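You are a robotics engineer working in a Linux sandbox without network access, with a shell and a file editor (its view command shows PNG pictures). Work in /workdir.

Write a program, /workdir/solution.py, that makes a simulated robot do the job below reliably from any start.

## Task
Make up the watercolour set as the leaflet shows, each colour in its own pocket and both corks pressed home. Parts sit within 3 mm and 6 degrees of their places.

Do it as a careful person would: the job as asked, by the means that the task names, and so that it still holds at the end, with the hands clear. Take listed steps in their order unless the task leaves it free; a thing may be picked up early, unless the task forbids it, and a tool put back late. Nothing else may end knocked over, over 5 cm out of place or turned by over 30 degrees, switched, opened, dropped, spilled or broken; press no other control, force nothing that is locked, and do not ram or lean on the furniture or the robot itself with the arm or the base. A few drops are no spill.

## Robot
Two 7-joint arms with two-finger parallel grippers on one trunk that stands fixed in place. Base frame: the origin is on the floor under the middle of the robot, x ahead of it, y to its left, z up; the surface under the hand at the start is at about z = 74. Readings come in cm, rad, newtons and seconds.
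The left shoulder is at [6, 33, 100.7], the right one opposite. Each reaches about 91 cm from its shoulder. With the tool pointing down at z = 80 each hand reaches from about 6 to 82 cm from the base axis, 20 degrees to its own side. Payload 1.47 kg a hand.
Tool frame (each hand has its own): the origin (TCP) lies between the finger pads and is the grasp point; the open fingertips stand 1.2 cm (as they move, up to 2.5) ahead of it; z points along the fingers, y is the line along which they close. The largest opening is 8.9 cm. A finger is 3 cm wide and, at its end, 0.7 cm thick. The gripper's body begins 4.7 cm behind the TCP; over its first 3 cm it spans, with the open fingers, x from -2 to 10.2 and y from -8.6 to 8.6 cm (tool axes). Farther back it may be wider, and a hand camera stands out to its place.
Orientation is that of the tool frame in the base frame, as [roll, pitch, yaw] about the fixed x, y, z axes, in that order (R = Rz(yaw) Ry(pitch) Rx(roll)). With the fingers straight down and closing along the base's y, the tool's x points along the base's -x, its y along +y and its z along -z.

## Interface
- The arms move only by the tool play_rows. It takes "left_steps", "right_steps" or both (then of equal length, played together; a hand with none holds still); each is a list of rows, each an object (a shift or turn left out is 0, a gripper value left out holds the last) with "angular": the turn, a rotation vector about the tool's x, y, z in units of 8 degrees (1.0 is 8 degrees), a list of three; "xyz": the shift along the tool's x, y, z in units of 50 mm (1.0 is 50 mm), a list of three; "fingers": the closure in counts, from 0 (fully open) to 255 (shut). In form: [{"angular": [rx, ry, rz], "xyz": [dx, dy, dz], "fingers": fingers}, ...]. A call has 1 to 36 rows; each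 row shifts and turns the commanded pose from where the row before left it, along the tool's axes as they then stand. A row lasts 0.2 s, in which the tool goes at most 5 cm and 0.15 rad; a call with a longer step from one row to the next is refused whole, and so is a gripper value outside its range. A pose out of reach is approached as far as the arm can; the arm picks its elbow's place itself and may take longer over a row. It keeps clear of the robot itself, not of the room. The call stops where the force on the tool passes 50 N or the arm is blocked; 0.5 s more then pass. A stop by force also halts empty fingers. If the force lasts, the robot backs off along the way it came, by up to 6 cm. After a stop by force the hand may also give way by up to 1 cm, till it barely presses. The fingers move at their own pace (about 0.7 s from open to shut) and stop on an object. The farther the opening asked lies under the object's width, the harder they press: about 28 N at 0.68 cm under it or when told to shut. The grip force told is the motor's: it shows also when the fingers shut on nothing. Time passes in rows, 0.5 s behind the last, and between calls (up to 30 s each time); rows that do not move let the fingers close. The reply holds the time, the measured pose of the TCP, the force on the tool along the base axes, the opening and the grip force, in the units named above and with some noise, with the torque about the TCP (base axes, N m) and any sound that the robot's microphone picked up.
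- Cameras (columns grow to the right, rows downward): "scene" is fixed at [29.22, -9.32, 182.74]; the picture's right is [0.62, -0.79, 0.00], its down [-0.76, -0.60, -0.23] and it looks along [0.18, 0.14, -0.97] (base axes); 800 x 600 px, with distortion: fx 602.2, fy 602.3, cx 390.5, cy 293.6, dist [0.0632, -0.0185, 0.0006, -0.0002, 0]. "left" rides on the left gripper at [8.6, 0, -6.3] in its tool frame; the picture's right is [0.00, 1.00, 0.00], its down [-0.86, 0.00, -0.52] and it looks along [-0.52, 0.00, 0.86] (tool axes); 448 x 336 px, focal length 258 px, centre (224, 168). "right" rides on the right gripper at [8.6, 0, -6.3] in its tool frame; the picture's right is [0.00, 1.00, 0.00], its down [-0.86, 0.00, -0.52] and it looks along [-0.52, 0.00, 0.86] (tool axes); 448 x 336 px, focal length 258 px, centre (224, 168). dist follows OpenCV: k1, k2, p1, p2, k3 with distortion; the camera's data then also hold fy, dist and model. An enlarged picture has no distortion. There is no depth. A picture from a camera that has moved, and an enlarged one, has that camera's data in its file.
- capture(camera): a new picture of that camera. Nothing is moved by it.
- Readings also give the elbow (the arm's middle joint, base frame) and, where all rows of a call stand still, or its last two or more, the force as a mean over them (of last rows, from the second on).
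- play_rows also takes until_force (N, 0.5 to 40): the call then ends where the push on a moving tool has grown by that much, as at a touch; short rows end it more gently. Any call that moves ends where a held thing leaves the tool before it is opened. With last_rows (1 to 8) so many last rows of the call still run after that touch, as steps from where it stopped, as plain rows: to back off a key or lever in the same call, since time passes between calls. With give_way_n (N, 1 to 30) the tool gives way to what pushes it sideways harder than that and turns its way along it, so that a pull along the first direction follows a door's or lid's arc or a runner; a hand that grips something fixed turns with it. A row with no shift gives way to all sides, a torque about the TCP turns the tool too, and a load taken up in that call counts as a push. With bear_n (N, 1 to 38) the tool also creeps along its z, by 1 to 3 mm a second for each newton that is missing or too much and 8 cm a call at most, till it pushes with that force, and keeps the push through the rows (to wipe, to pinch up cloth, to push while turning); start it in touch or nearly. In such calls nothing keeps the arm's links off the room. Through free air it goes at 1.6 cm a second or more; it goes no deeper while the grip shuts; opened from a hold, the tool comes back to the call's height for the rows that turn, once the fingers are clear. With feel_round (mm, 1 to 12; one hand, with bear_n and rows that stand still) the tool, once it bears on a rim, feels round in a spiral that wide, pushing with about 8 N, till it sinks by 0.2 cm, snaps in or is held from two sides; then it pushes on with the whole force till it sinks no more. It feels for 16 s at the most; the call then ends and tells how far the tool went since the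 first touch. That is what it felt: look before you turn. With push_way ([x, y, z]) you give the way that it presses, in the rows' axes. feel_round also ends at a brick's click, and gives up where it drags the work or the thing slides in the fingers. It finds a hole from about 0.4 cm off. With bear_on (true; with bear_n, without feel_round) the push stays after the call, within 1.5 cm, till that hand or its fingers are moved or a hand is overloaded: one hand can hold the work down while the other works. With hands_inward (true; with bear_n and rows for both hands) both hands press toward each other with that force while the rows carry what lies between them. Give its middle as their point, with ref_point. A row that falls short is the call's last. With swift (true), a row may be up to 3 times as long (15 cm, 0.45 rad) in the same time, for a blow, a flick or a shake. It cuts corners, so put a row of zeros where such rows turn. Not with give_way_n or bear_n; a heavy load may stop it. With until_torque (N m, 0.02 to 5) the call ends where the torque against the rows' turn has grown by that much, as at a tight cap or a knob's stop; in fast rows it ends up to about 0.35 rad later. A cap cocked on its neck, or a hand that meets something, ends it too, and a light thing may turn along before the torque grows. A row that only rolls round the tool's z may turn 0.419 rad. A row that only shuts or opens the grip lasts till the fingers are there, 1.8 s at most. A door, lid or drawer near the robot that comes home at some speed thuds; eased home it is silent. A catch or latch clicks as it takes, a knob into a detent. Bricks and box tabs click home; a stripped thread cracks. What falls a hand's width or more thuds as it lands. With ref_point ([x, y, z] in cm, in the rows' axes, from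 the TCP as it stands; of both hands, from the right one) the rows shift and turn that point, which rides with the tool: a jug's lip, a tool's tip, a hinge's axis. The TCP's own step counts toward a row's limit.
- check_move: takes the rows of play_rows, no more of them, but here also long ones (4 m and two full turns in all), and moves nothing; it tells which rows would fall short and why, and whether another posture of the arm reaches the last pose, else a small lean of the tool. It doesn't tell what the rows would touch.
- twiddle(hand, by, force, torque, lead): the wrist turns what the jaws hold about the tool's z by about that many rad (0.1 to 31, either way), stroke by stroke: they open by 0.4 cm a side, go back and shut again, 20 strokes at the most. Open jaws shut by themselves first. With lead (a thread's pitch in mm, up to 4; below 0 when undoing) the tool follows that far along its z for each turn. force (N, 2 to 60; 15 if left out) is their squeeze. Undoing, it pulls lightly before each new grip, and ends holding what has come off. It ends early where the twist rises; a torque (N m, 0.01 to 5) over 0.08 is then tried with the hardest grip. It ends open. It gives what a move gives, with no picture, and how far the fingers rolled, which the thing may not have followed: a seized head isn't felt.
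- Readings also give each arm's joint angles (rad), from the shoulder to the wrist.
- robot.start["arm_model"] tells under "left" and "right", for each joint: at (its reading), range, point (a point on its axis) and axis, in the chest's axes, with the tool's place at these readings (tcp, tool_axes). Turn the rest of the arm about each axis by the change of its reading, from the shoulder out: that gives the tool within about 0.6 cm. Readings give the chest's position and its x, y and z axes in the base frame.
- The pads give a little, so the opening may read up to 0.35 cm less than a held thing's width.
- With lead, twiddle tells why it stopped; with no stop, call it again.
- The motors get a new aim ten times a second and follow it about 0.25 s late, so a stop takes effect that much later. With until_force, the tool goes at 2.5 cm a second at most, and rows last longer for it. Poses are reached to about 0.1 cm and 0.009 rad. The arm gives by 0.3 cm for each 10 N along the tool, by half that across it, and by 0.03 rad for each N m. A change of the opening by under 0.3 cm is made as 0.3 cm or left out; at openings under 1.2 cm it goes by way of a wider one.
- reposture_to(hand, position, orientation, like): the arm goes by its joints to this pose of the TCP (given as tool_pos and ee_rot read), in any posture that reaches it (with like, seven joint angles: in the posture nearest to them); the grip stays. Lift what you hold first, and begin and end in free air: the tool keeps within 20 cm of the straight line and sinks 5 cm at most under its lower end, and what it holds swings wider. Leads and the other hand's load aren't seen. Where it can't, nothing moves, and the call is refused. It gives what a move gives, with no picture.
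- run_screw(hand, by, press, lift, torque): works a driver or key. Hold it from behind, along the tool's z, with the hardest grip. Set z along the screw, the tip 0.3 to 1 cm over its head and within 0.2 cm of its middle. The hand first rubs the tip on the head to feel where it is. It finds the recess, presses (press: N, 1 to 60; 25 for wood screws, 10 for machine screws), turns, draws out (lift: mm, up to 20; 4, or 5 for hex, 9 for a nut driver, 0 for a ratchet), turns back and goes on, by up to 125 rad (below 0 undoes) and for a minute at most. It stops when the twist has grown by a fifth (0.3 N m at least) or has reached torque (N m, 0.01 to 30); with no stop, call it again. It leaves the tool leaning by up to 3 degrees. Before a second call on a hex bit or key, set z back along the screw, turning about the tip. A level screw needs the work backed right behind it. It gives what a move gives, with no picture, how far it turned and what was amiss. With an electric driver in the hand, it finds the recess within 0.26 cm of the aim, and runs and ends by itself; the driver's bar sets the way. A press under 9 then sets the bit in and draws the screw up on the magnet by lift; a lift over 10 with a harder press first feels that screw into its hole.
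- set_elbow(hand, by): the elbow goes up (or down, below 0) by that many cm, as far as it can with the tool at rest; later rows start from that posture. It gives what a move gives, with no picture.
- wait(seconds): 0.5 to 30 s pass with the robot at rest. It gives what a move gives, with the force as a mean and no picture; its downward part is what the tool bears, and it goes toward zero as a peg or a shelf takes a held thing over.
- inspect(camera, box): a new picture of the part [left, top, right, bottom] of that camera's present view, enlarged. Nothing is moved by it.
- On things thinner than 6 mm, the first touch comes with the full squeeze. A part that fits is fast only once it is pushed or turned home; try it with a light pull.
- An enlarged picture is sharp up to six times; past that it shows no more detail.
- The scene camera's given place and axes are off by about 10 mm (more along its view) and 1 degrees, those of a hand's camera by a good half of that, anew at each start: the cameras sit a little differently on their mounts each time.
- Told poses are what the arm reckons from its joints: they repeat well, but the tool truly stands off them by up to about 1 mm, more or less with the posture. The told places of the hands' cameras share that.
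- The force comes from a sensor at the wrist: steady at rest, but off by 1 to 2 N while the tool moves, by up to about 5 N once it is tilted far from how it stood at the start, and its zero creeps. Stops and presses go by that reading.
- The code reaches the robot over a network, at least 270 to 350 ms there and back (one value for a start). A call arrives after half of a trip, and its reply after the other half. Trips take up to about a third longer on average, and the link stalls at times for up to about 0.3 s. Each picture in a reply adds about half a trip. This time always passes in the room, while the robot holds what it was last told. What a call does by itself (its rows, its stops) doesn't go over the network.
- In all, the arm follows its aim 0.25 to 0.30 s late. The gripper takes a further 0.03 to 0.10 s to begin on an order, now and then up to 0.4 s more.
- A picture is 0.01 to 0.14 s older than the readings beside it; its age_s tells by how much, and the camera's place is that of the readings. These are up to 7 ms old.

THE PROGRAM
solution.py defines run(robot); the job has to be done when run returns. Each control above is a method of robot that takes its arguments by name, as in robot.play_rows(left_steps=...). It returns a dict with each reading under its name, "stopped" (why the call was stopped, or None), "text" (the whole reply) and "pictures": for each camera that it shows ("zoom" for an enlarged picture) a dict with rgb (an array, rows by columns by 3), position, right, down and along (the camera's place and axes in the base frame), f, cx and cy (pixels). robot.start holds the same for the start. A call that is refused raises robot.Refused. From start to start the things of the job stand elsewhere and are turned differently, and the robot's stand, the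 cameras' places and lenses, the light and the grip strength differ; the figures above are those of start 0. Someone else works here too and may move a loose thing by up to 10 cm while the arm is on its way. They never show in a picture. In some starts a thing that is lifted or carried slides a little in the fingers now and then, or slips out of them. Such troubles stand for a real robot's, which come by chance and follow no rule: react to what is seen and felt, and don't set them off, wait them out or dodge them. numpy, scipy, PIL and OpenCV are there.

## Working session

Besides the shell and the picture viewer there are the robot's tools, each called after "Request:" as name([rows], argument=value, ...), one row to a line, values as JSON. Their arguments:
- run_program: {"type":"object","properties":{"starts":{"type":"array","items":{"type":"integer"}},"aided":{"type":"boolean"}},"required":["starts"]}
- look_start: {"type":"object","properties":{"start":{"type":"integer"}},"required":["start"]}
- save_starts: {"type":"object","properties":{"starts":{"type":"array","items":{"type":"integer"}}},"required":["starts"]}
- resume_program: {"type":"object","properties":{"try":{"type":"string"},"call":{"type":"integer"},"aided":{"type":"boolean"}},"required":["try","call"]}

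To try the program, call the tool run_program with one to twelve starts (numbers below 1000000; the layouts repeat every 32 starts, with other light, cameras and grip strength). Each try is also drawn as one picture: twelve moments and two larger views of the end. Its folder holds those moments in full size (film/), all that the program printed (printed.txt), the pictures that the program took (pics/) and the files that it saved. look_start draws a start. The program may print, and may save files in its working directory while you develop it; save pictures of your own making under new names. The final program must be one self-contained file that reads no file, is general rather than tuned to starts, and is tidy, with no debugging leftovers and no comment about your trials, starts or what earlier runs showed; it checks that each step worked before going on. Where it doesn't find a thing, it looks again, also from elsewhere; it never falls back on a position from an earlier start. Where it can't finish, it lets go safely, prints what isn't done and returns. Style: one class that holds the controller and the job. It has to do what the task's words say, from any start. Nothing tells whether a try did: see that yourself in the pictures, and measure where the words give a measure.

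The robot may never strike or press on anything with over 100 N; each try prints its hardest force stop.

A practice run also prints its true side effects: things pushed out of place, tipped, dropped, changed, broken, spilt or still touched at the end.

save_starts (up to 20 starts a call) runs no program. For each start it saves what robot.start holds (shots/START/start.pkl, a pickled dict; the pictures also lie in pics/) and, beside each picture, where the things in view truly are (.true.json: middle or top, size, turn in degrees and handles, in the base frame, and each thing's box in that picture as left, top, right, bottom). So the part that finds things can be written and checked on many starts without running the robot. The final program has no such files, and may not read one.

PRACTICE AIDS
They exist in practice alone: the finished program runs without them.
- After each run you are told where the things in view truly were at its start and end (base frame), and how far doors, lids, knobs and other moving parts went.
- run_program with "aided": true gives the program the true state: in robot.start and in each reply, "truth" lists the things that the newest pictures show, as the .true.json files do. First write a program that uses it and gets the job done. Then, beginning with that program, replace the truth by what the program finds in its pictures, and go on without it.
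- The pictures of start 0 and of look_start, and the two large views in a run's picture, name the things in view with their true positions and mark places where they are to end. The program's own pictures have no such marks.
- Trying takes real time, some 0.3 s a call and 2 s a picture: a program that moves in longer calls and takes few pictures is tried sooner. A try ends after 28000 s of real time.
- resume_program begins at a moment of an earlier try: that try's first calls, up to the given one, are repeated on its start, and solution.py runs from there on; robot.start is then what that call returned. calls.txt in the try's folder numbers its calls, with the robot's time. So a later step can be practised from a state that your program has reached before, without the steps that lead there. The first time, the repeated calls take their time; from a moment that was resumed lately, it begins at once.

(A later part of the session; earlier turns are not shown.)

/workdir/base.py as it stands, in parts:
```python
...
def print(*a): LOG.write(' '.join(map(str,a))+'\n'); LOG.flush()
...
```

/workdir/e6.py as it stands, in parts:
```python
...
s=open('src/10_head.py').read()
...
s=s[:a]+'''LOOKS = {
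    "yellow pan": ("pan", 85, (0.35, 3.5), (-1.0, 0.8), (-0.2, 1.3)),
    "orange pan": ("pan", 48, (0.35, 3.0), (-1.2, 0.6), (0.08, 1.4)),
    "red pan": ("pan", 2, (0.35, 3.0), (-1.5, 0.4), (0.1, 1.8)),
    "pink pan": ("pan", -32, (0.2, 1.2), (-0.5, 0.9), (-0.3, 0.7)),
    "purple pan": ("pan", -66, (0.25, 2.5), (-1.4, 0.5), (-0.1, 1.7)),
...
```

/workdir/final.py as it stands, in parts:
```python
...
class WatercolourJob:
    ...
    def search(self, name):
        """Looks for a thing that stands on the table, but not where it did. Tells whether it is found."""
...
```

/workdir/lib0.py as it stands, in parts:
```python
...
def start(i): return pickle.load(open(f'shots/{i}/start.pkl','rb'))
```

View /tmp/s.png

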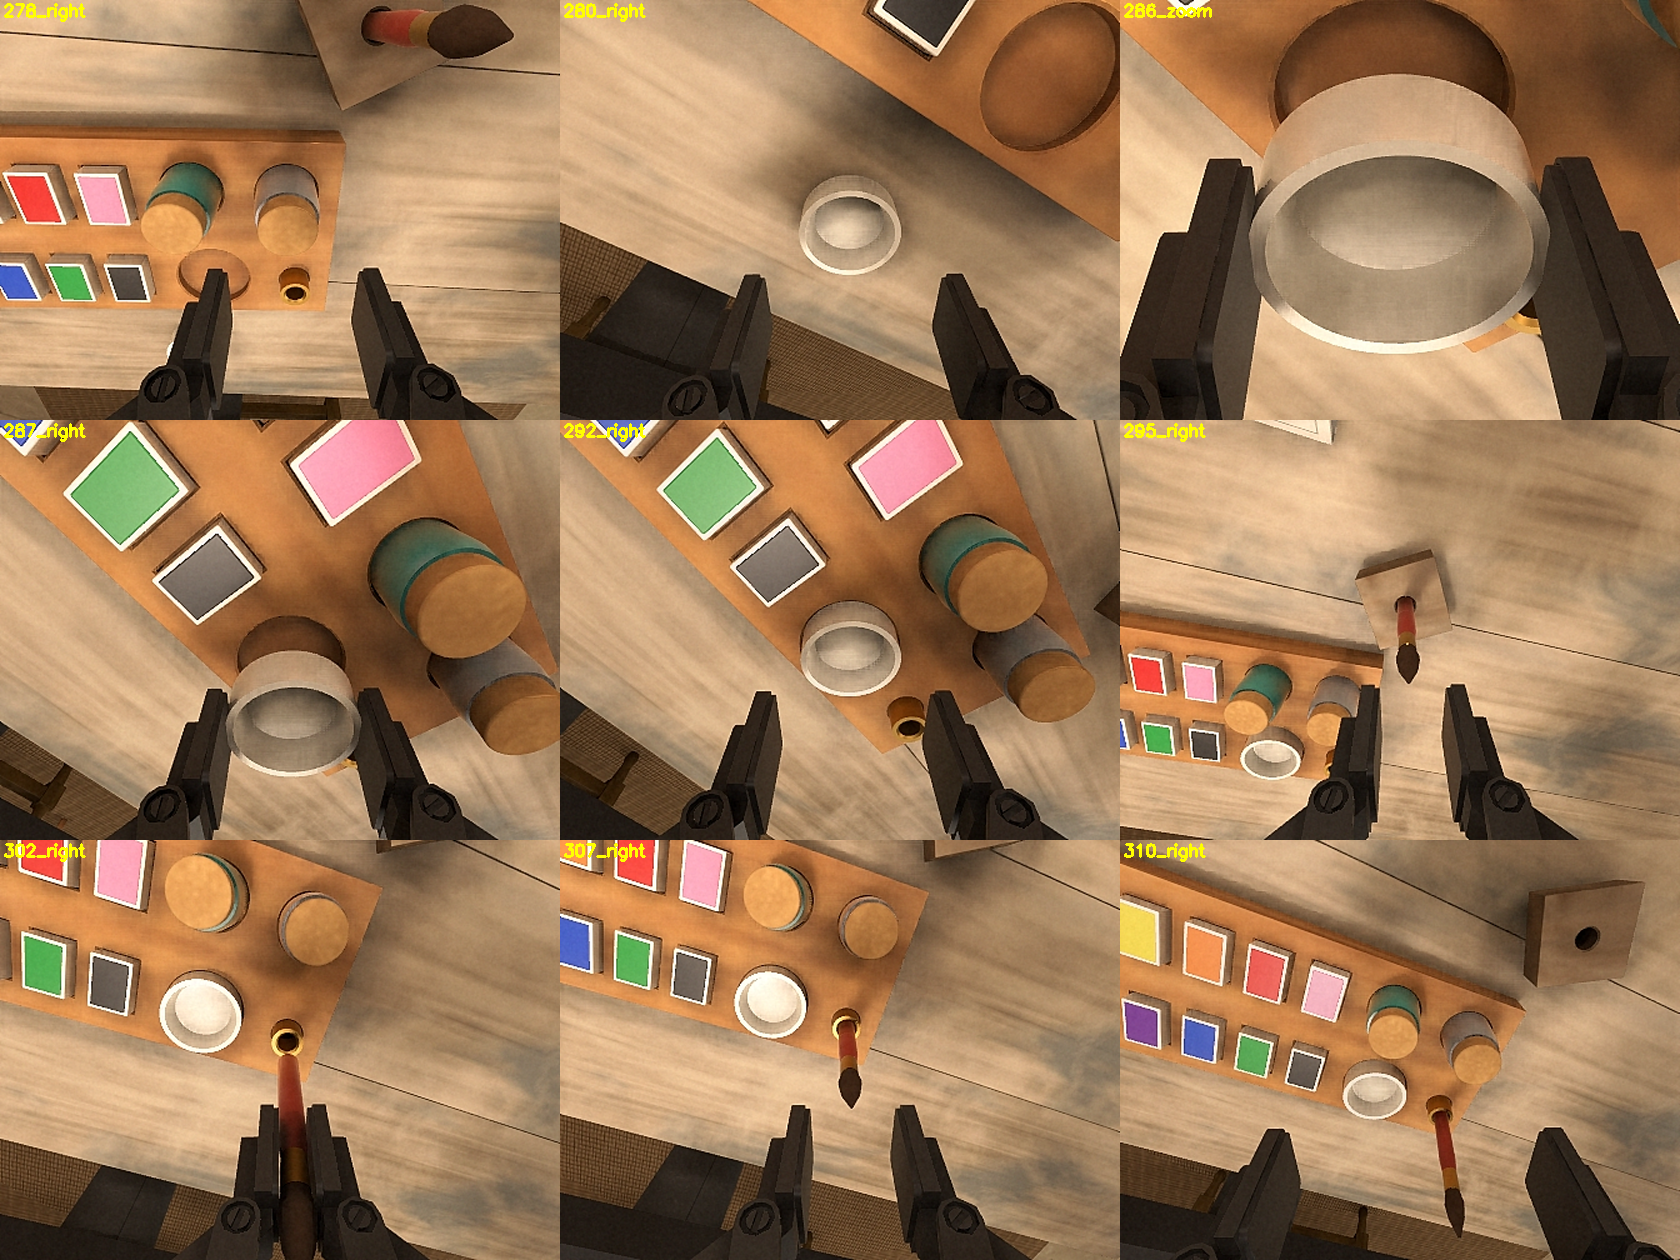

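```bash
cd /workdir && python3 -c "
import cv2,numpy as np
d='runs/033_start412/pics/'
cs={'292_right':(232,183),'295_right':(120,270),'302_right':(160,138),'307_right':(168,130),'310_right':(204,202),'287_right':(234,215)}
ims=[]
for f,(x,y) in cs.items():
    im=cv2.imread(d+f+'.png');im=cv2.copyMakeBorder(im,70,70,70,70,0)[y+10:y+130,x+10:x+130]
    im=cv2.resize(im,None,fx=4.5,fy=4.5,interpolation=cv2.INTER_CUBIC);cv2.putText(im,f,(3,16),0,.55,(0,255,255),2);ims.append(im)
cv2.imwrite('/tmp/s.png',np.vstack([np.hstack(ims[i:i+3]) for i in range(0,6,3)]))
"; ls runs/033_start412/film; cat t63.py; ls -d runs/*start*  | sed 's/.*start//' | awk '{print $1%32}' | sort -n | uniq -c | head -40 | tr '\n' ' '; ls -d runs/*start* | awk -F start '$2%32==412%32'
```

```text
00_0s.png
01_25s.png
02_65s.png
03_93s.png
04_121s.png
05_153s.png
06_183s.png
07_227s.png
08_281s.png
09_356s.png
10_441s.png
11_529s.png
from dev import *
m=load();G=Log('031_start203',m);n=G.pics('inspect')[-1];J,v0=G.at(n)
def pic(name):
    j=json.load(open(f'runs/030_start203/pics/{name}.json'));j['rgb']=cv2.imread(f'runs/030_start203/pics/{name}.png')[...,::-1].copy()
    v=J.as_view('right',j);v['rgb']=j['rgb'];return v
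if __name__=='__main__':
  h0=J.held;print('held',h0[1])
  ims=[]
  for name in ('281_right','288_zoom','319_zoom','351_zoom','362_right'):
    v=pic(name);T=v['tool'];print(name,T[:3,3],'tilt',np.degrees(np.arctan2(T[2,0],-T[2,2])))
    if 'zoom' in name:
        ok=J.fit_load(v);I=J.held[1];print('   ',ok,I[:3,3],np.degrees(np.arctan2(I[0,2],-I[2,2])),np.degrees(I[1,2]))
        e=J.load_edges('brush',(np.linalg.inv(T@I)@J.camera(v))[:3,3])
        ims.append(draw(J,v,[(J.apply(T@I,e[:,:3]),(0,255,0))],z=2)[:672,200:700])
  sheet(ims,3)
      8 0       4 1       5 2       4 3       3 4       4 5       3 6       3 7       7 8       5 9       3 10       8 11       3 12       3 13       3 14       2 15       6 16       4 17       5 18       3 19       2 20       6 21       3 22       3 23       2 24       6 25       2 26       2 27       4 28       3 29       7 30       2 31 runs/015_start28
runs/028_start124
runs/030_start220
runs/033_start412
```

View /tmp/s.png

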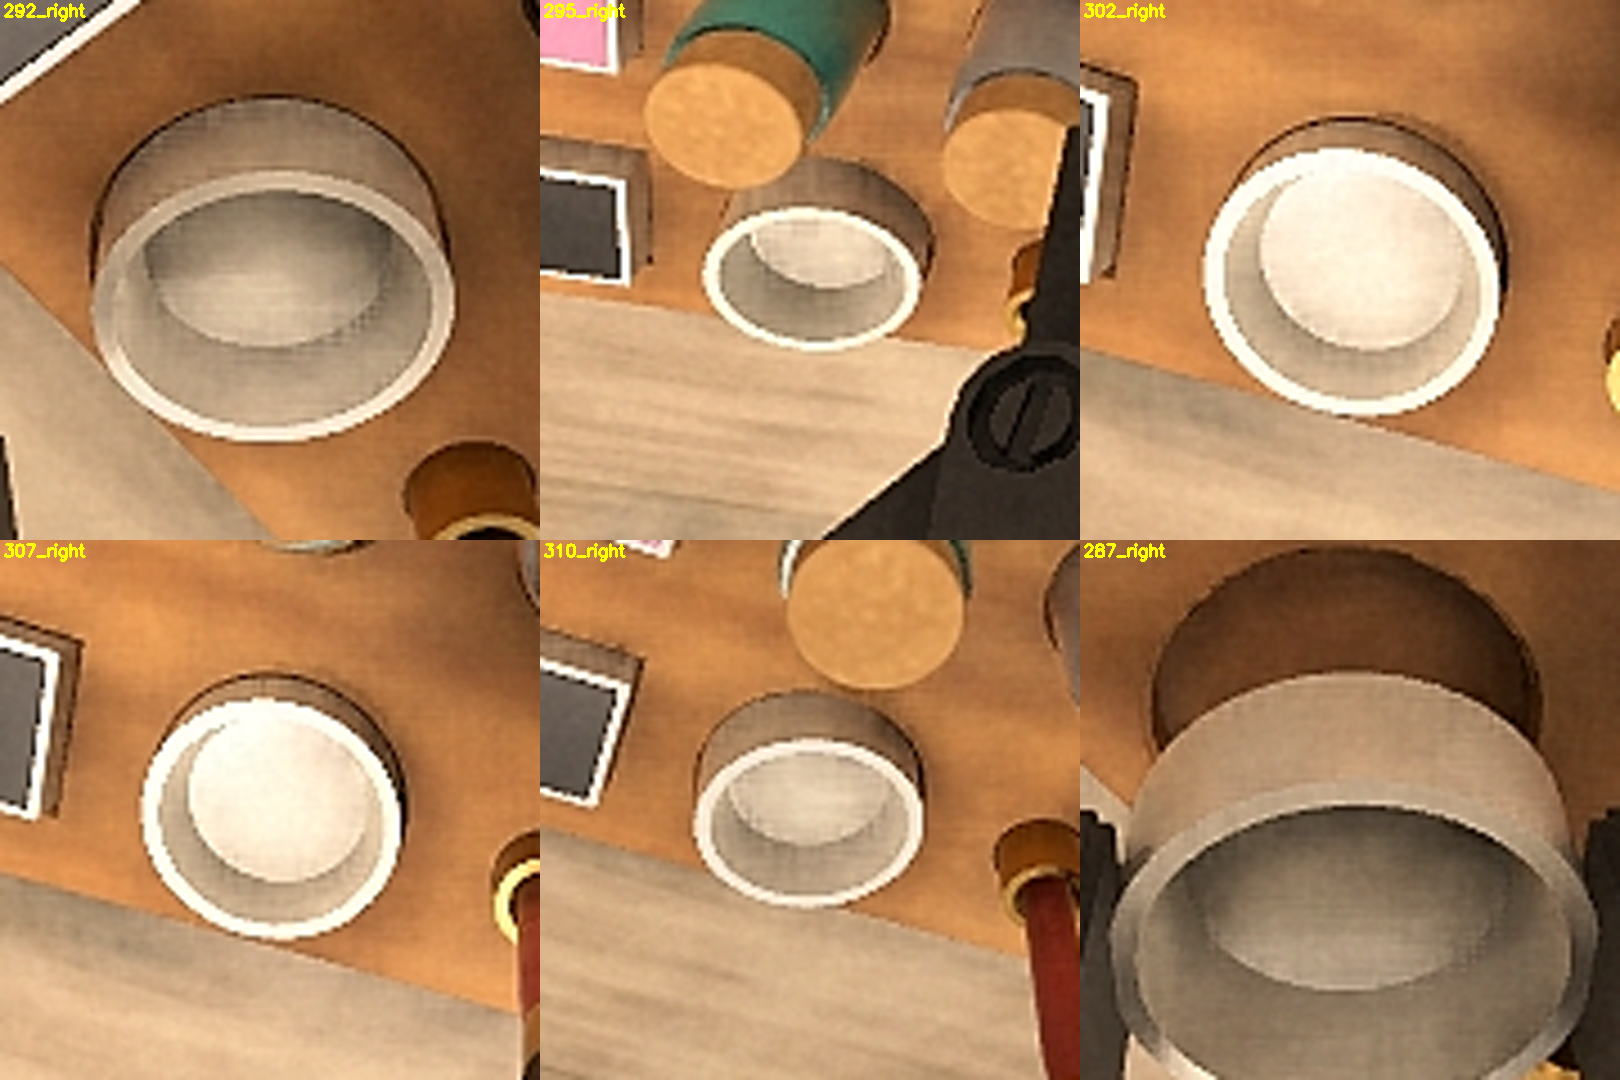

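View /workdir/runs/033_start412/film.png

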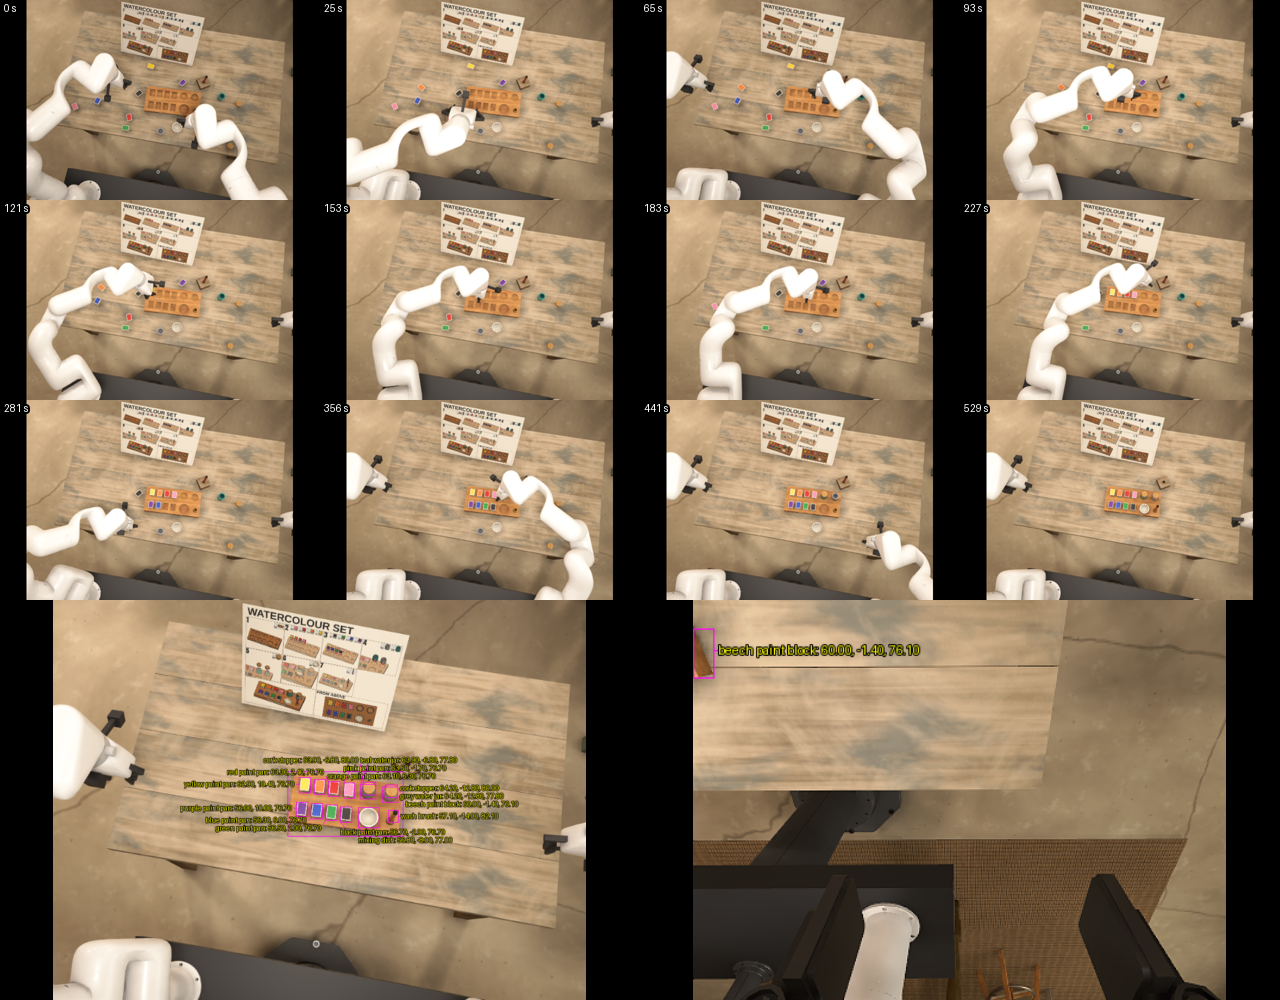

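```bash
cd /workdir && cp solution.py /tmp/solution_v033.py && cat > solution.py <<'E'
import numpy as np
def show(r,tag):
    print(tag,{k:r[k] for k in r if k.startswith('right_') and 'joint' not in k and 'elbow' not in k},r.get('stopped'))
    for t in r.get('truth') or []:
        if 'dish' in t['name'] or 'block' in t['name']: print('   ',t)
def run(robot):
    print(robot.start.get('text'))
    show(robot.start,'start')
    show(robot.capture(camera='right'),'cap')
    show(robot.wait(seconds=1),'wait')
    r=robot.play_rows(right_steps=[{'fingers':90}]);show(r,'open')
    show(robot.capture(camera='right'),'cap')
    show(robot.wait(seconds=3),'wait')
    show(robot.capture(camera='right'),'cap')
E
cat build.sh harness.py
```

```text
#!/bin/bash
cd /workdir; cat src/*.py > final.py
if [ "$1" = final ]; then cp final.py solution.py; else cat final.py harness.py $1 > solution.py; fi
python3 -m py_compile solution.py


import pickle, time, traceback
np.set_printoptions(suppress=True, precision=2, linewidth=200)
_LOG = open('out.txt', 'w')
_NM = {'yellow': 'yellow pan', 'orange': 'orange pan', 'red': 'red pan', 'pink': 'pink pan', 'purple': 'purple pan', 'blue': 'blue pan', 'green': 'green pan', 'black': 'black pan', 'teal': 'teal jar', 'grey': 'grey jar', 'mixing': 'dish', 'drilled': 'holder', 'wash': 'brush', 'cork': 'cork', 'beech': 'block', 'leaflet': 'leaflet'}
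def _f(a):
    if isinstance(a, (float, np.floating)): return f'{a:.2f}'
    if isinstance(a, np.ndarray) and a.shape == (4, 4): return f'<{a[0,3]:.2f} {a[1,3]:.2f} {a[2,3]:.2f} y{np.degrees(np.arctan2(a[1,0],a[0,0])):.1f} t{np.degrees(np.arccos(min(1,abs(a[2,2])))):.1f}>'
    if isinstance(a, dict): return '{' + ' '.join(f'{k}:{_f(v)}' for k, v in a.items() if k not in ('view', 'traced')) + '}'
    if isinstance(a, (tuple, list)): return '(' + ' '.join(map(_f, a)) + ')'
    return str(a)
class Dev(WatercolourJob):
    def __init__(self, robot):
        self.log = []; self.truth = {}; self.n = 0; self.depth = 0; self.npic = 0
        super().__init__(robot); self.take_truth(robot.start)
        self.log.append(dict(control='start', reply=robot.start))
    def take_truth(self, reply):
        corks = []
        for t in reply.get('truth') or []:
            k = _NM.get(t['name'].split()[0], t['name'])
            if k == 'cork': corks.append(t)
            else: self.truth[k] = t
        if corks: self.truth['corks'] = corks
    def tr(self, name):
        ts = self.truth.get('corks', []) if name in CORKED else [self.truth[name]] if name in self.truth else []
        return ' | '.join(f"T{t['centre']} y{t['yaw']} t{t['tilt']} z{t['foot_top_z']}" for t in ts)
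    def note(self, *a):
        _LOG.write(f"[{self.n} {self.readings['t']:.0f}s] " + '  ' * self.depth + ' '.join(map(_f, a)) + '\n'); _LOG.flush()
    def state(self):
        return {k: pickle.loads(pickle.dumps(v)) for k, v in vars(self).items() if k not in ('robot', 'log', 'readings', 'truth')}
    def call(self, control, **a):
        st = self.state() if control in ('capture', 'inspect') else None
        self.n += 1
        try: r = super().call(control, **a)
        except Exception as e:
            self.n -= 1; self.note('REFUSED', control, e); raise
        self.take_truth(r)
        rec = dict(r)
        if r.get('pictures'):
            rec['pictures'] = {k: dict(p, rgb=cv2.imencode('.png', p['rgb'])[1]) for k, p in r['pictures'].items()}
        self.log.append(dict(control=control, args=a, reply=rec, state=st, n=self.n))
        if r.get('stopped') and 'until_force' not in a: self.note('STOP', control, r['stopped'])
        if 'bear_n' in a: self.note('BEAR', r['text'].split('\n')[0][:300])
        return r
    def save(self):
        pickle.dump(self.log, open('log.pkl', 'wb'))
def _wrap(name, show):
    base = getattr(WatercolourJob, name, None)
    if base is None: return
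    def f(self, *a, **k):
        self.depth += 1
        try: r = base(self, *a, **k)
        finally: self.depth -= 1
        s = show(self, r, *a, **k)
        if s is not None: self.note(name, *s)
        return r
    setattr(Dev, name, f)
def _survey(s, r):
    s.note('cpu', time.process_time()); s.note('block', s.block, s.tr('block')); s.note('leaflet', s.leaflet, s.tr('leaflet'))
    for h in SIDE: s.note(h, s.mount_error[h][:3, 3], Rotation.from_matrix(s.mount_error[h][:3, :3]).as_rotvec() * 100, s.table_colour.get(h))
    for n in (*PARTS, 'holder'): s.note(n, s.loose.get(n), s.tr(n))
    return ()
_wrap('survey', _survey)
_wrap('plan', lambda s, r, n, *a: (n, r))
_wrap('pick', lambda s, r, n, p: (n, r, s.opening(p['hand']), s.held))
_wrap('travel', lambda s, r, h, g, *a, **k: None if r else ('FAILED', h, np.array(g), s.stance[h], s.readings[h + '_joint angles']))
_wrap('observe', lambda s, r, *a: [(n, s.loose[n], s.tr(n)) for n in r])
_wrap('search', lambda s, r, n: (n, r))
_wrap('search_block', lambda s, r: (r, s.block))
_wrap('locate_block', lambda s, r, *a: (r, s.block, s.tr('block')))
_wrap('locate_load', lambda s, r, h: (r, s.held[1][:3, 3], s.held[1][:3, :3].round(3).tolist()[0], s.told_pose(h) @ s.held[1], s.tr(s.held[0])) if s.held else (r,))
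_wrap('locate_seat', lambda s, r, n, *a: (r, s.apply(np.linalg.inv(s.block), r)) if r is not None else (r,))
_wrap('insert', lambda s, r, n, p: (n, n in s.placed, s.tr(n)))
_wrap('set_down', lambda s, r, n, *a: (n, r, s.tr(n)))
_wrap('take', lambda s, r, n, h, *a: (n, r, s.opening(h)))
_wrap('examine', lambda s, r, n, p: (n, p, None if r is None else (s.middle(s.kind(n), r), r[:3, 2]), s.tr(n)))
_wrap('retrieve', lambda s, r, n: (n, r, time.process_time()))
_wrap('fit_fallen', lambda s, r, n, *a: (n, r[0], s.middle(s.kind(n), r[1]), r[1][:3, 2]))
_wrap('plan_drag', lambda s, r, *a: (r,))
_wrap('plan_turn', lambda s, r, *a: (r,))
_wrap('is_seated', lambda s, r, v, n: None if r else (n, r))
_wrap('unseat', lambda s, r, n: (n,))
_wrap('lower_in', lambda s, r, n, h: (n, r, s.held and s.foot_height(h) - PARTS[n][1][2]))
_wrap('bearing_point', lambda s, r, h: (r,))
_wrap('press_home', lambda s, r, n, h: (n, r))
_wrap('drag', lambda s, r, n, p: (n, r))
_wrap('put_aside', lambda s, r, n, p: (n,))
_wrap('holding', lambda s, r, h: None if r else ('LOST', s.opening(h)))
_wrap('get_ready', lambda s, r, h: (h, s.readings[h + '_joint angles']))
def run(robot):
    job = Dev(robot)
    try: job.run()
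    except Exception: job.note(traceback.format_exc()); print(traceback.format_exc()[-600:])
    job.note('cpu', time.process_time()); job.save()
```

Request:
resume_program(try="033_start412", call=249, aided=true)

```text
start 412: the program ran to its end; ended at 495 s after 6 calls; force stops 0; side effects: none; picture: runs/034_start412/film.png
truly, at the start (base frame, cm): beech paint block middle [60.0, -1.4, 76.1], turned -87.0 degrees; yellow paint pan middle [78.4, 14.1, 74.9], turned 171.0 degrees; orange paint pan middle [61.2, 38.8, 74.9], turned 146.0 degrees; red paint pan middle [47.4, 20.4, 74.9], turned -69.0 degrees; pink paint pan middle [48.2, 50.5, 74.9], turned 125.0 degrees; purple paint pan middle [71.8, -5.1, 74.9], turned -126.0 degrees; blue paint pan middle [53.4, 39.2, 74.9], turned 74.0 degrees; green paint pan middle [41.4, 21.1, 74.9], turned 4.0 degrees; black paint pan middle [61.5, 17.8, 74.9], turned -130.0 degrees; teal water jar middle [67.1, -27.1, 76.0], turned -156.0 degrees; grey water jar middle [42.6, 2.5, 76.0], turned 119.0 degrees; mixing dish middle [46.4, -5.8, 74.9], turned 44.0 degrees; wash brush middle [73.7, -16.5, 80.9], turned -60.0 degrees; cork stopper middle [41.7, -34.7, 75.0], turned 43.0 degrees; cork stopper middle [65.2, -36.9, 75.0], turned 170.0 degrees; drilled brush block middle [73.7, -16.5, 75.5], turned -60.0 degrees
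truly, at the end (base frame, cm): beech paint block middle [60.0, -1.4, 76.1], turned -87.0 degrees; yellow paint pan middle [62.9, 10.4, 76.7], turned 93.0 degrees; orange paint pan middle [63.1, 6.3, 76.7], turned 92.0 degrees; red paint pan middle [63.3, 2.4, 76.7], turned -87.0 degrees; pink paint pan middle [63.5, -1.7, 76.7], turned 93.0 degrees; purple paint pan middle [56.0, 10.0, 76.7], turned -87.0 degrees; blue paint pan middle [56.3, 6.0, 76.7], turned -87.0 degrees; green paint pan middle [56.5, 2.0, 76.7], turned -88.0 degrees; black paint pan middle [56.7, -2.0, 76.7], turned 93.0 degrees; teal water jar middle [63.9, -6.8, 77.8], turned -111.0 degrees; grey water jar middle [64.2, -12.8, 77.8], turned 125.0 degrees; mixing dish middle [56.8, -8.0, 77.0], turned 67.0 degrees; wash brush middle [73.7, -16.5, 80.9], turned -60.0 degrees; cork stopper middle [64.2, -12.8, 80.0], turned 51.0 degrees; cork stopper middle [63.9, -6.8, 80.0], turned -162.0 degrees; drilled brush block middle [73.7, -16.5, 75.5], turned -60.0 degrees
ish', 'centre': [56.8, -8.0, 77.1], 'size': [5.2, 5.2, 1.9], 'yaw': 67.0, 'tilt': 7, 'foot_top_z': [75.8, 78.3]}
    {'name': 'drilled brush block', 'centre': [73.7, -16.5, 75.5], 'size': [6.0, 6.0, 3.0], 'yaw': -60.0, 'tilt': 0, 'foot_top_z': [74.0, 77.0]}
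open {'right_tool_pos': [56.83, -7.86, 79.26], 'right_ee_rot': [-3.14, -0.012, 0.982], 'right_contact_force': [0.5, -0.3, -0.6], 'right_mean force': [0.36, -0.74, -0.43], 'right_moment': [0.07, 0.07, 0.01], 'right_opening': 5.76, 'right_grasp_force': 0.1} None
    {'name': 'beech paint block', 'centre': [60.0, -1.4, 76.1], 'size': [30.0, 14.0, 4.2], 'yaw': -87.0, 'tilt': 0, 'foot_top_z': [74.0, 78.2]}
    {'name': 'mixing dish', 'centre': [56.8, -8.0, 77.0], 'size': [5.2, 5.2, 1.9], 'yaw': 67.0, 'tilt': 7, 'foot_top_z': [75.8, 78.3]}
    {'name': 'drilled brush block', 'centre': [73.7, -16.5, 75.5], 'size': [6.0, 6.0, 3.0], 'yaw': -60.0, 'tilt': 0, 'foot_top_z': [74.0, 77.0]}
cap {} None
    {'name': 'beech paint block', 'centre': [60.0, -1.4, 76.1], 'size': [30.0, 14.0, 4.2], 'yaw': -87.0, 'tilt': 0, 'foot_top_z': [74.0, 78.2]}
    {'name': 'mixing dish', 'centre': [56.8, -8.0, 77.0], 'size': [5.2, 5.2, 1.9], 'yaw': 67.0, 'tilt': 7, 'foot_top_z': [75.8, 78.3]}
    {'name': 'drilled brush block', 'centre': [73.7, -16.5, 75.5], 'size': [6.0, 6.0, 3.0], 'yaw': -60.0, 'tilt': 0, 'foot_top_z': [74.0, 77.0]}
wait {'right_tool_pos': [56.83, -7.87, 79.26], 'right_ee_rot': [-3.14, -0.012, 0.982], 'right_contact_force': [0.3, -0.3, -0.5], 'right_mean force': [0.43, -0.25, -0.47], 'right_moment': [0.08, 0.03, 0.02], 'right_opening': 5.76, 'right_grasp_force': 0.1} None
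    {'name': 'beech paint block', 'centre': [60.0, -1.4, 76.1], 'size': [30.0, 14.0, 4.2], 'yaw': -87.0, 'tilt': 0, 'foot_top_z': [74.0, 78.2]}
    {'name': 'mixing dish', 'centre': [56.8, -8.0, 77.0], 'size': [5.2, 5.2, 1.9], 'yaw': 67.0, 'tilt': 7, 'foot_top_z': [75.8, 78.3]}
    {'name': 'drilled brush block', 'centre': [73.7, -16.5, 75.5], 'size': [6.0, 6.0, 3.0], 'yaw': -60.0, 'tilt': 0, 'foot_top_z': [74.0, 77.0]}
cap {} None
    {'name': 'beech paint block', 'centre': [60.0, -1.4, 76.1], 'size': [30.0, 14.0, 4.2], 'yaw': -87.0, 'tilt': 0, 'foot_top_z': [74.0, 78.2]}
    {'name': 'mixing dish', 'centre': [56.8, -8.0, 77.0], 'size': [5.2, 5.2, 1.9], 'yaw': 67.0, 'tilt': 7, 'foot_top_z': [75.8, 78.3]}
    {'name': 'drilled brush block', 'centre': [73.7, -16.5, 75.5], 'size': [6.0, 6.0, 3.0], 'yaw': -60.0, 'tilt': 0, 'foot_top_z': [74.0, 77.0]}
```

```bash
cd /workdir && cp /tmp/solution_v033.py solution.py && head -30 runs/034_start412/printed.txt | cut -c1-400
```

```text
t: 486.8
left_tool_pos: [49.99, 48.03, 107.89]
left_ee_rot: [3.138, -0.005, -0.004]
left_contact_force: [-0.2, 0.0, -0.3]
left_moment: [0.0, -0.04, 0.0]
left_opening: 4.32
left_grasp_force: 0.1
left_joint angles: [-1.751, 0.642, 1.859, 1.74, -0.609, 1.597, 0.148]
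left_elbow: [8.01, 50.0, 125.09]
right_tool_pos: [56.74, -8.01, 79.26]
right_ee_rot: [-3.138, -0.014, 0.983]
right_contact_force: [0.1, -0.7, -0.3]
right_moment: [0.09, 0.04, 0.02]
right_opening: 5.12
right_grasp_force: 16.8
right_joint angles: [-0.405, 0.89, 1.054, 1.784, -0.899, 1.023, 0.019]
right_elbow: [30.21, -38.42, 117.08]
right joints allow a turn about the tool's z of: [4.189, -3.142]
chest position: [-0.01, 0.01, 100.68]
chest axes: [[1.0, 0.0, 0.0], [0.0, 1.0, 0.0], [0.0, 0.0, 1.0]]
stopped in row 13 (right hand): the force on the tool changed by as much as was asked; the commanded pose now lies on the row's line, as far along as the tool got
start {'right_tool_pos': [56.74, -8.01, 79.26], 'right_ee_rot': [-3.138, -0.014, 0.983], 'right_contact_force': [0.1, -0.7, -0.3], 'right_moment': [0.09, 0.04, 0.02], 'right_opening': 5.12, 'right_grasp_force': 16.8} stopped in row 13 (right hand): the force on the tool changed by as much as was asked; the commanded pose now lies on the row's line, as far along as the tool got
    {'name': 'beech paint block', 'centre': [60.0, -1.4, 76.1], 'size': [30.0, 14.0, 4.2], 'yaw': -87.0, 'tilt': 0, 'foot_top_z': [74.0, 78.2]}
    {'name': 'mixing dish', 'centre': [56.8, -8.0, 77.0], 'size': [5.2, 5.2, 1.9], 'yaw': 67.0, 'tilt': 7, 'foot_top_z': [75.8, 78.3]}
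    {'name': 'drilled brush block', 'centre': [73.7, -16.5, 75.5], 'size': [6.0, 6.0, 3.0], 'yaw': -60.0, 'tilt': 0, 'foot_top_z': [74.0, 77.0]}
cap {} None
    {'name': 'beech paint block', 'centre': [60.0, -1.4, 76.1], 'size': [30.0, 14.0, 4.2], 'yaw': -87.0, 'tilt': 0, 'foot_top_z': [74.0, 78.2]}
    {'name': 'mixing dish', 'centre': [56.8, -8.0, 77.0], 'size': [5.2, 5.2, 1.9], 'yaw': 67.0, 'tilt': 7, 'foot_top_z': [75.8, 78.3]}
    {'name': 'drilled brush block', 'centre': [73.7, -16.5, 75.5], 'size': [6.0, 6.0, 3.0], 'yaw': -60.0, 'tilt': 0, 'foot_top_z': [74.0, 77.0]}
wait {'right_tool_pos': [56.74, -8.0, 79.27], 'right_ee_rot': [-3.14, -0.012, 0.982], 'right_contact_force': [0.1, -2.9, 0.0], 'right_mean force': [0.11, -2.43, 0.02], 'right_moment': [0.03, 0.03, 0.02], 'right_opening': 5.12, 'right_grasp_force': 16.1} None
```

```bash
cd /workdir && cat > t70.py <<'E'
import glob,re,collections,numpy as np
D=collections.defaultdict(list)
for f in sorted(glob.glob('runs/0[23]*/out.txt')):
    L=open(f).read().split('\n')
    for i,l in enumerate(L):
        m=re.search(r'lower_in (\w+ \w+|\w+) (True|False) (\S+)',l)
        if m:
            k=m[1].split()[-1]
            nb=0;j=i-1
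            while 'bearing_point' in L[j]: nb+=1;j-=1
            if m[2]=='True': D[k].append((float(m[3]),f[5:-8],m[1],nb))
            if nb or m[2]=='False': print(f[5:-8],m[1],m[2],m[3],[L[x].split('bearing_point')[1] for x in range(j+1,i)])
for k,v in D.items():
    a=np.array([x[0] for x in v]);print(k,len(a),np.percentile(a,[0,1,10,50,90,99,100]),sorted(v)[-4:])
E
python3 t70.py
```

```text
021_start69 black pan True -0.03 [' [ 0.07  0.15 -0.  ]', ' [-0.39 -0.38  0.  ]', ' [ 0.71  0.45 -0.  ]', ' [ 0.32 -0.27  0.  ]']
021_start72 teal jar True 0.07 [' [ 1.24  0.85 -0.  ]']
021_start72 grey jar True 0.26 [' [ 1.62  0.88 -0.  ]']
021_start75 teal jar True 0.06 [' [ 1.68 -0.43  0.  ]', ' [ 1.86  0.49 -0.  ]', ' [ 1.57  0.21 -0.  ]']
021_start81 grey jar True 0.04 [' [ 2.22  0.63 -0.  ]']
021_start85 black pan True -0.04 [' [ 1.69 -0.46  0.  ]']
021_start85 teal jar True -0.08 [' [ 2.12 -0.26  0.  ]']
021_start91 teal jar True -0.06 [' [ 1.72 -1.53  0.  ]']
027_start1015 teal jar True 0.05 [' [ 0.46 -0.8   0.  ]']
027_start1045 green pan True 0.04 [' [ 2.2  0.4 -0. ]']
027_start1045 black pan True 0.06 [' [ 1.54  0.11 -0.  ]']
027_start1072 black pan True -0.03 [' [-1.75  0.42  0.  ]']
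027_start1080 grey jar True 0.01 [' [ 1.32  0.35 -0.  ]']
027_start1090 black pan True -0.09 [' [ 0.74 -1.79  0.  ]']
027_start1090 dish True -0.02 [' [ 1.37  2.48 -0.  ]']
027_start1093 green pan True -0.03 [' [-0.78 -0.16  0.  ]']
027_start72 green pan True -0.06 [' [ 0.5   0.15 -0.  ]']
027_start72 grey jar True -0.11 [' [ 1.69 -1.92  0.  ]']
028_start1045 green pan True 0.05 [' [ 1.54  1.25 -0.  ]']
028_start1045 black pan True -0.00 [' [ 1.98  0.33 -0.  ]']
028_start1045 teal jar True -0.02 [' [ 1.63  0.59 -0.  ]']
028_start1045 dish True -0.03 [' [ 2.58  0.82 -0.  ]']
029_start128 grey jar True -0.12 [' [ 3.91 -1.61  0.  ]']
029_start130 green pan True -0.07 [' [ 1.12  1.23 -0.  ]']
029_start135 green pan True 0.30 [' [ 0.56 -0.45  0.  ]']
029_start135 teal jar True -0.06 [' [-0.3  -0.18  0.  ]', ' [ 2.22  0.71 -0.  ]', ' [ 1.74  0.95 -0.  ]']
029_start135 grey jar True -0.13 [' [ 0.99  2.48 -0.  ]']
029_start137 black pan True -0.03 [' [ 0.62 -0.7   0.  ]']
029_start137 dish True -0.13 [' [ 1.62 -1.23  0.  ]']
029_start141 blue pan True -0.02 [' [-0.33  1.72  0.  ]']
029_start141 teal jar True 0.01 [' [ 0.94  0.6  -0.  ]']
029_start148 orange pan True -0.03 [' [ 1.49  0.38 -0.  ]']
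029_start148 teal jar True -0.06 [' [ 0.63 -1.02  0.  ]']
032_start221 black pan True -0.03 [' [ 2.11  0.98 -0.  ]']
032_start295 teal jar True -0.09 [' [ 1.55  1.42 -0.  ]', ' [ 1.21  2.13 -0.  ]']
032_start295 grey jar True -0.08 [' [-0.27 -0.73  0.  ]', ' [ 1.7   1.65 -0.  ]', ' [ 1.43  1.43 -0.  ]']
032_start310 purple pan True -0.03 [' [ 1.16 -0.07  0.  ]']
032_start311 blue pan True -0.08 [' [ 1.13 -2.28  0.  ]']
pan 434 [-0.17   -0.1467 -0.09   -0.02    0.07    0.2368  0.3   ] [(0.25, '029_start130', 'pink pan', 0), (0.25, '032_start221', 'blue pan', 0), (0.28, '029_start135', 'purple pan', 0), (0.3, '029_start135', 'green pan', 1)]
jar 110 [-0.13   -0.12   -0.091   0.005   0.07    0.2456  0.29  ] [(0.1, '028_start126', 'grey jar', 0), (0.1, '028_start126', 'teal jar', 0), (0.26, '021_start72', 'grey jar', 1), (0.29, '021_start85', 'grey jar', 0)]
cork 110 [0.04   0.04   0.07   0.13   0.18   0.2391 0.25  ] [(0.22, '032_start331', 'second cork', 0), (0.23, '032_start299', 'second cork', 0), (0.24, '021_start75', 'second cork', 0), (0.25, '028_start126', 'second cork', 0)]
dish 55 [-0.14   -0.1346 -0.066   0.01    0.06    0.1946  0.2   ] [(0.1, '027_start1015', 'dish', 0), (0.14, '032_start301', 'dish', 0), (0.19, '029_start154', 'dish', 0), (0.2, '029_start135', 'dish', 0)]
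brush 54 [-0.34   -0.2923 -0.178  -0.035   0.087   0.4711  0.54  ] [(0.17, '027_start1045', 'brush', 0), (0.35, '029_start137', 'brush', 0), (0.41, '021_start82', 'brush', 0), (0.54, '021_start65', 'brush', 0)]
```

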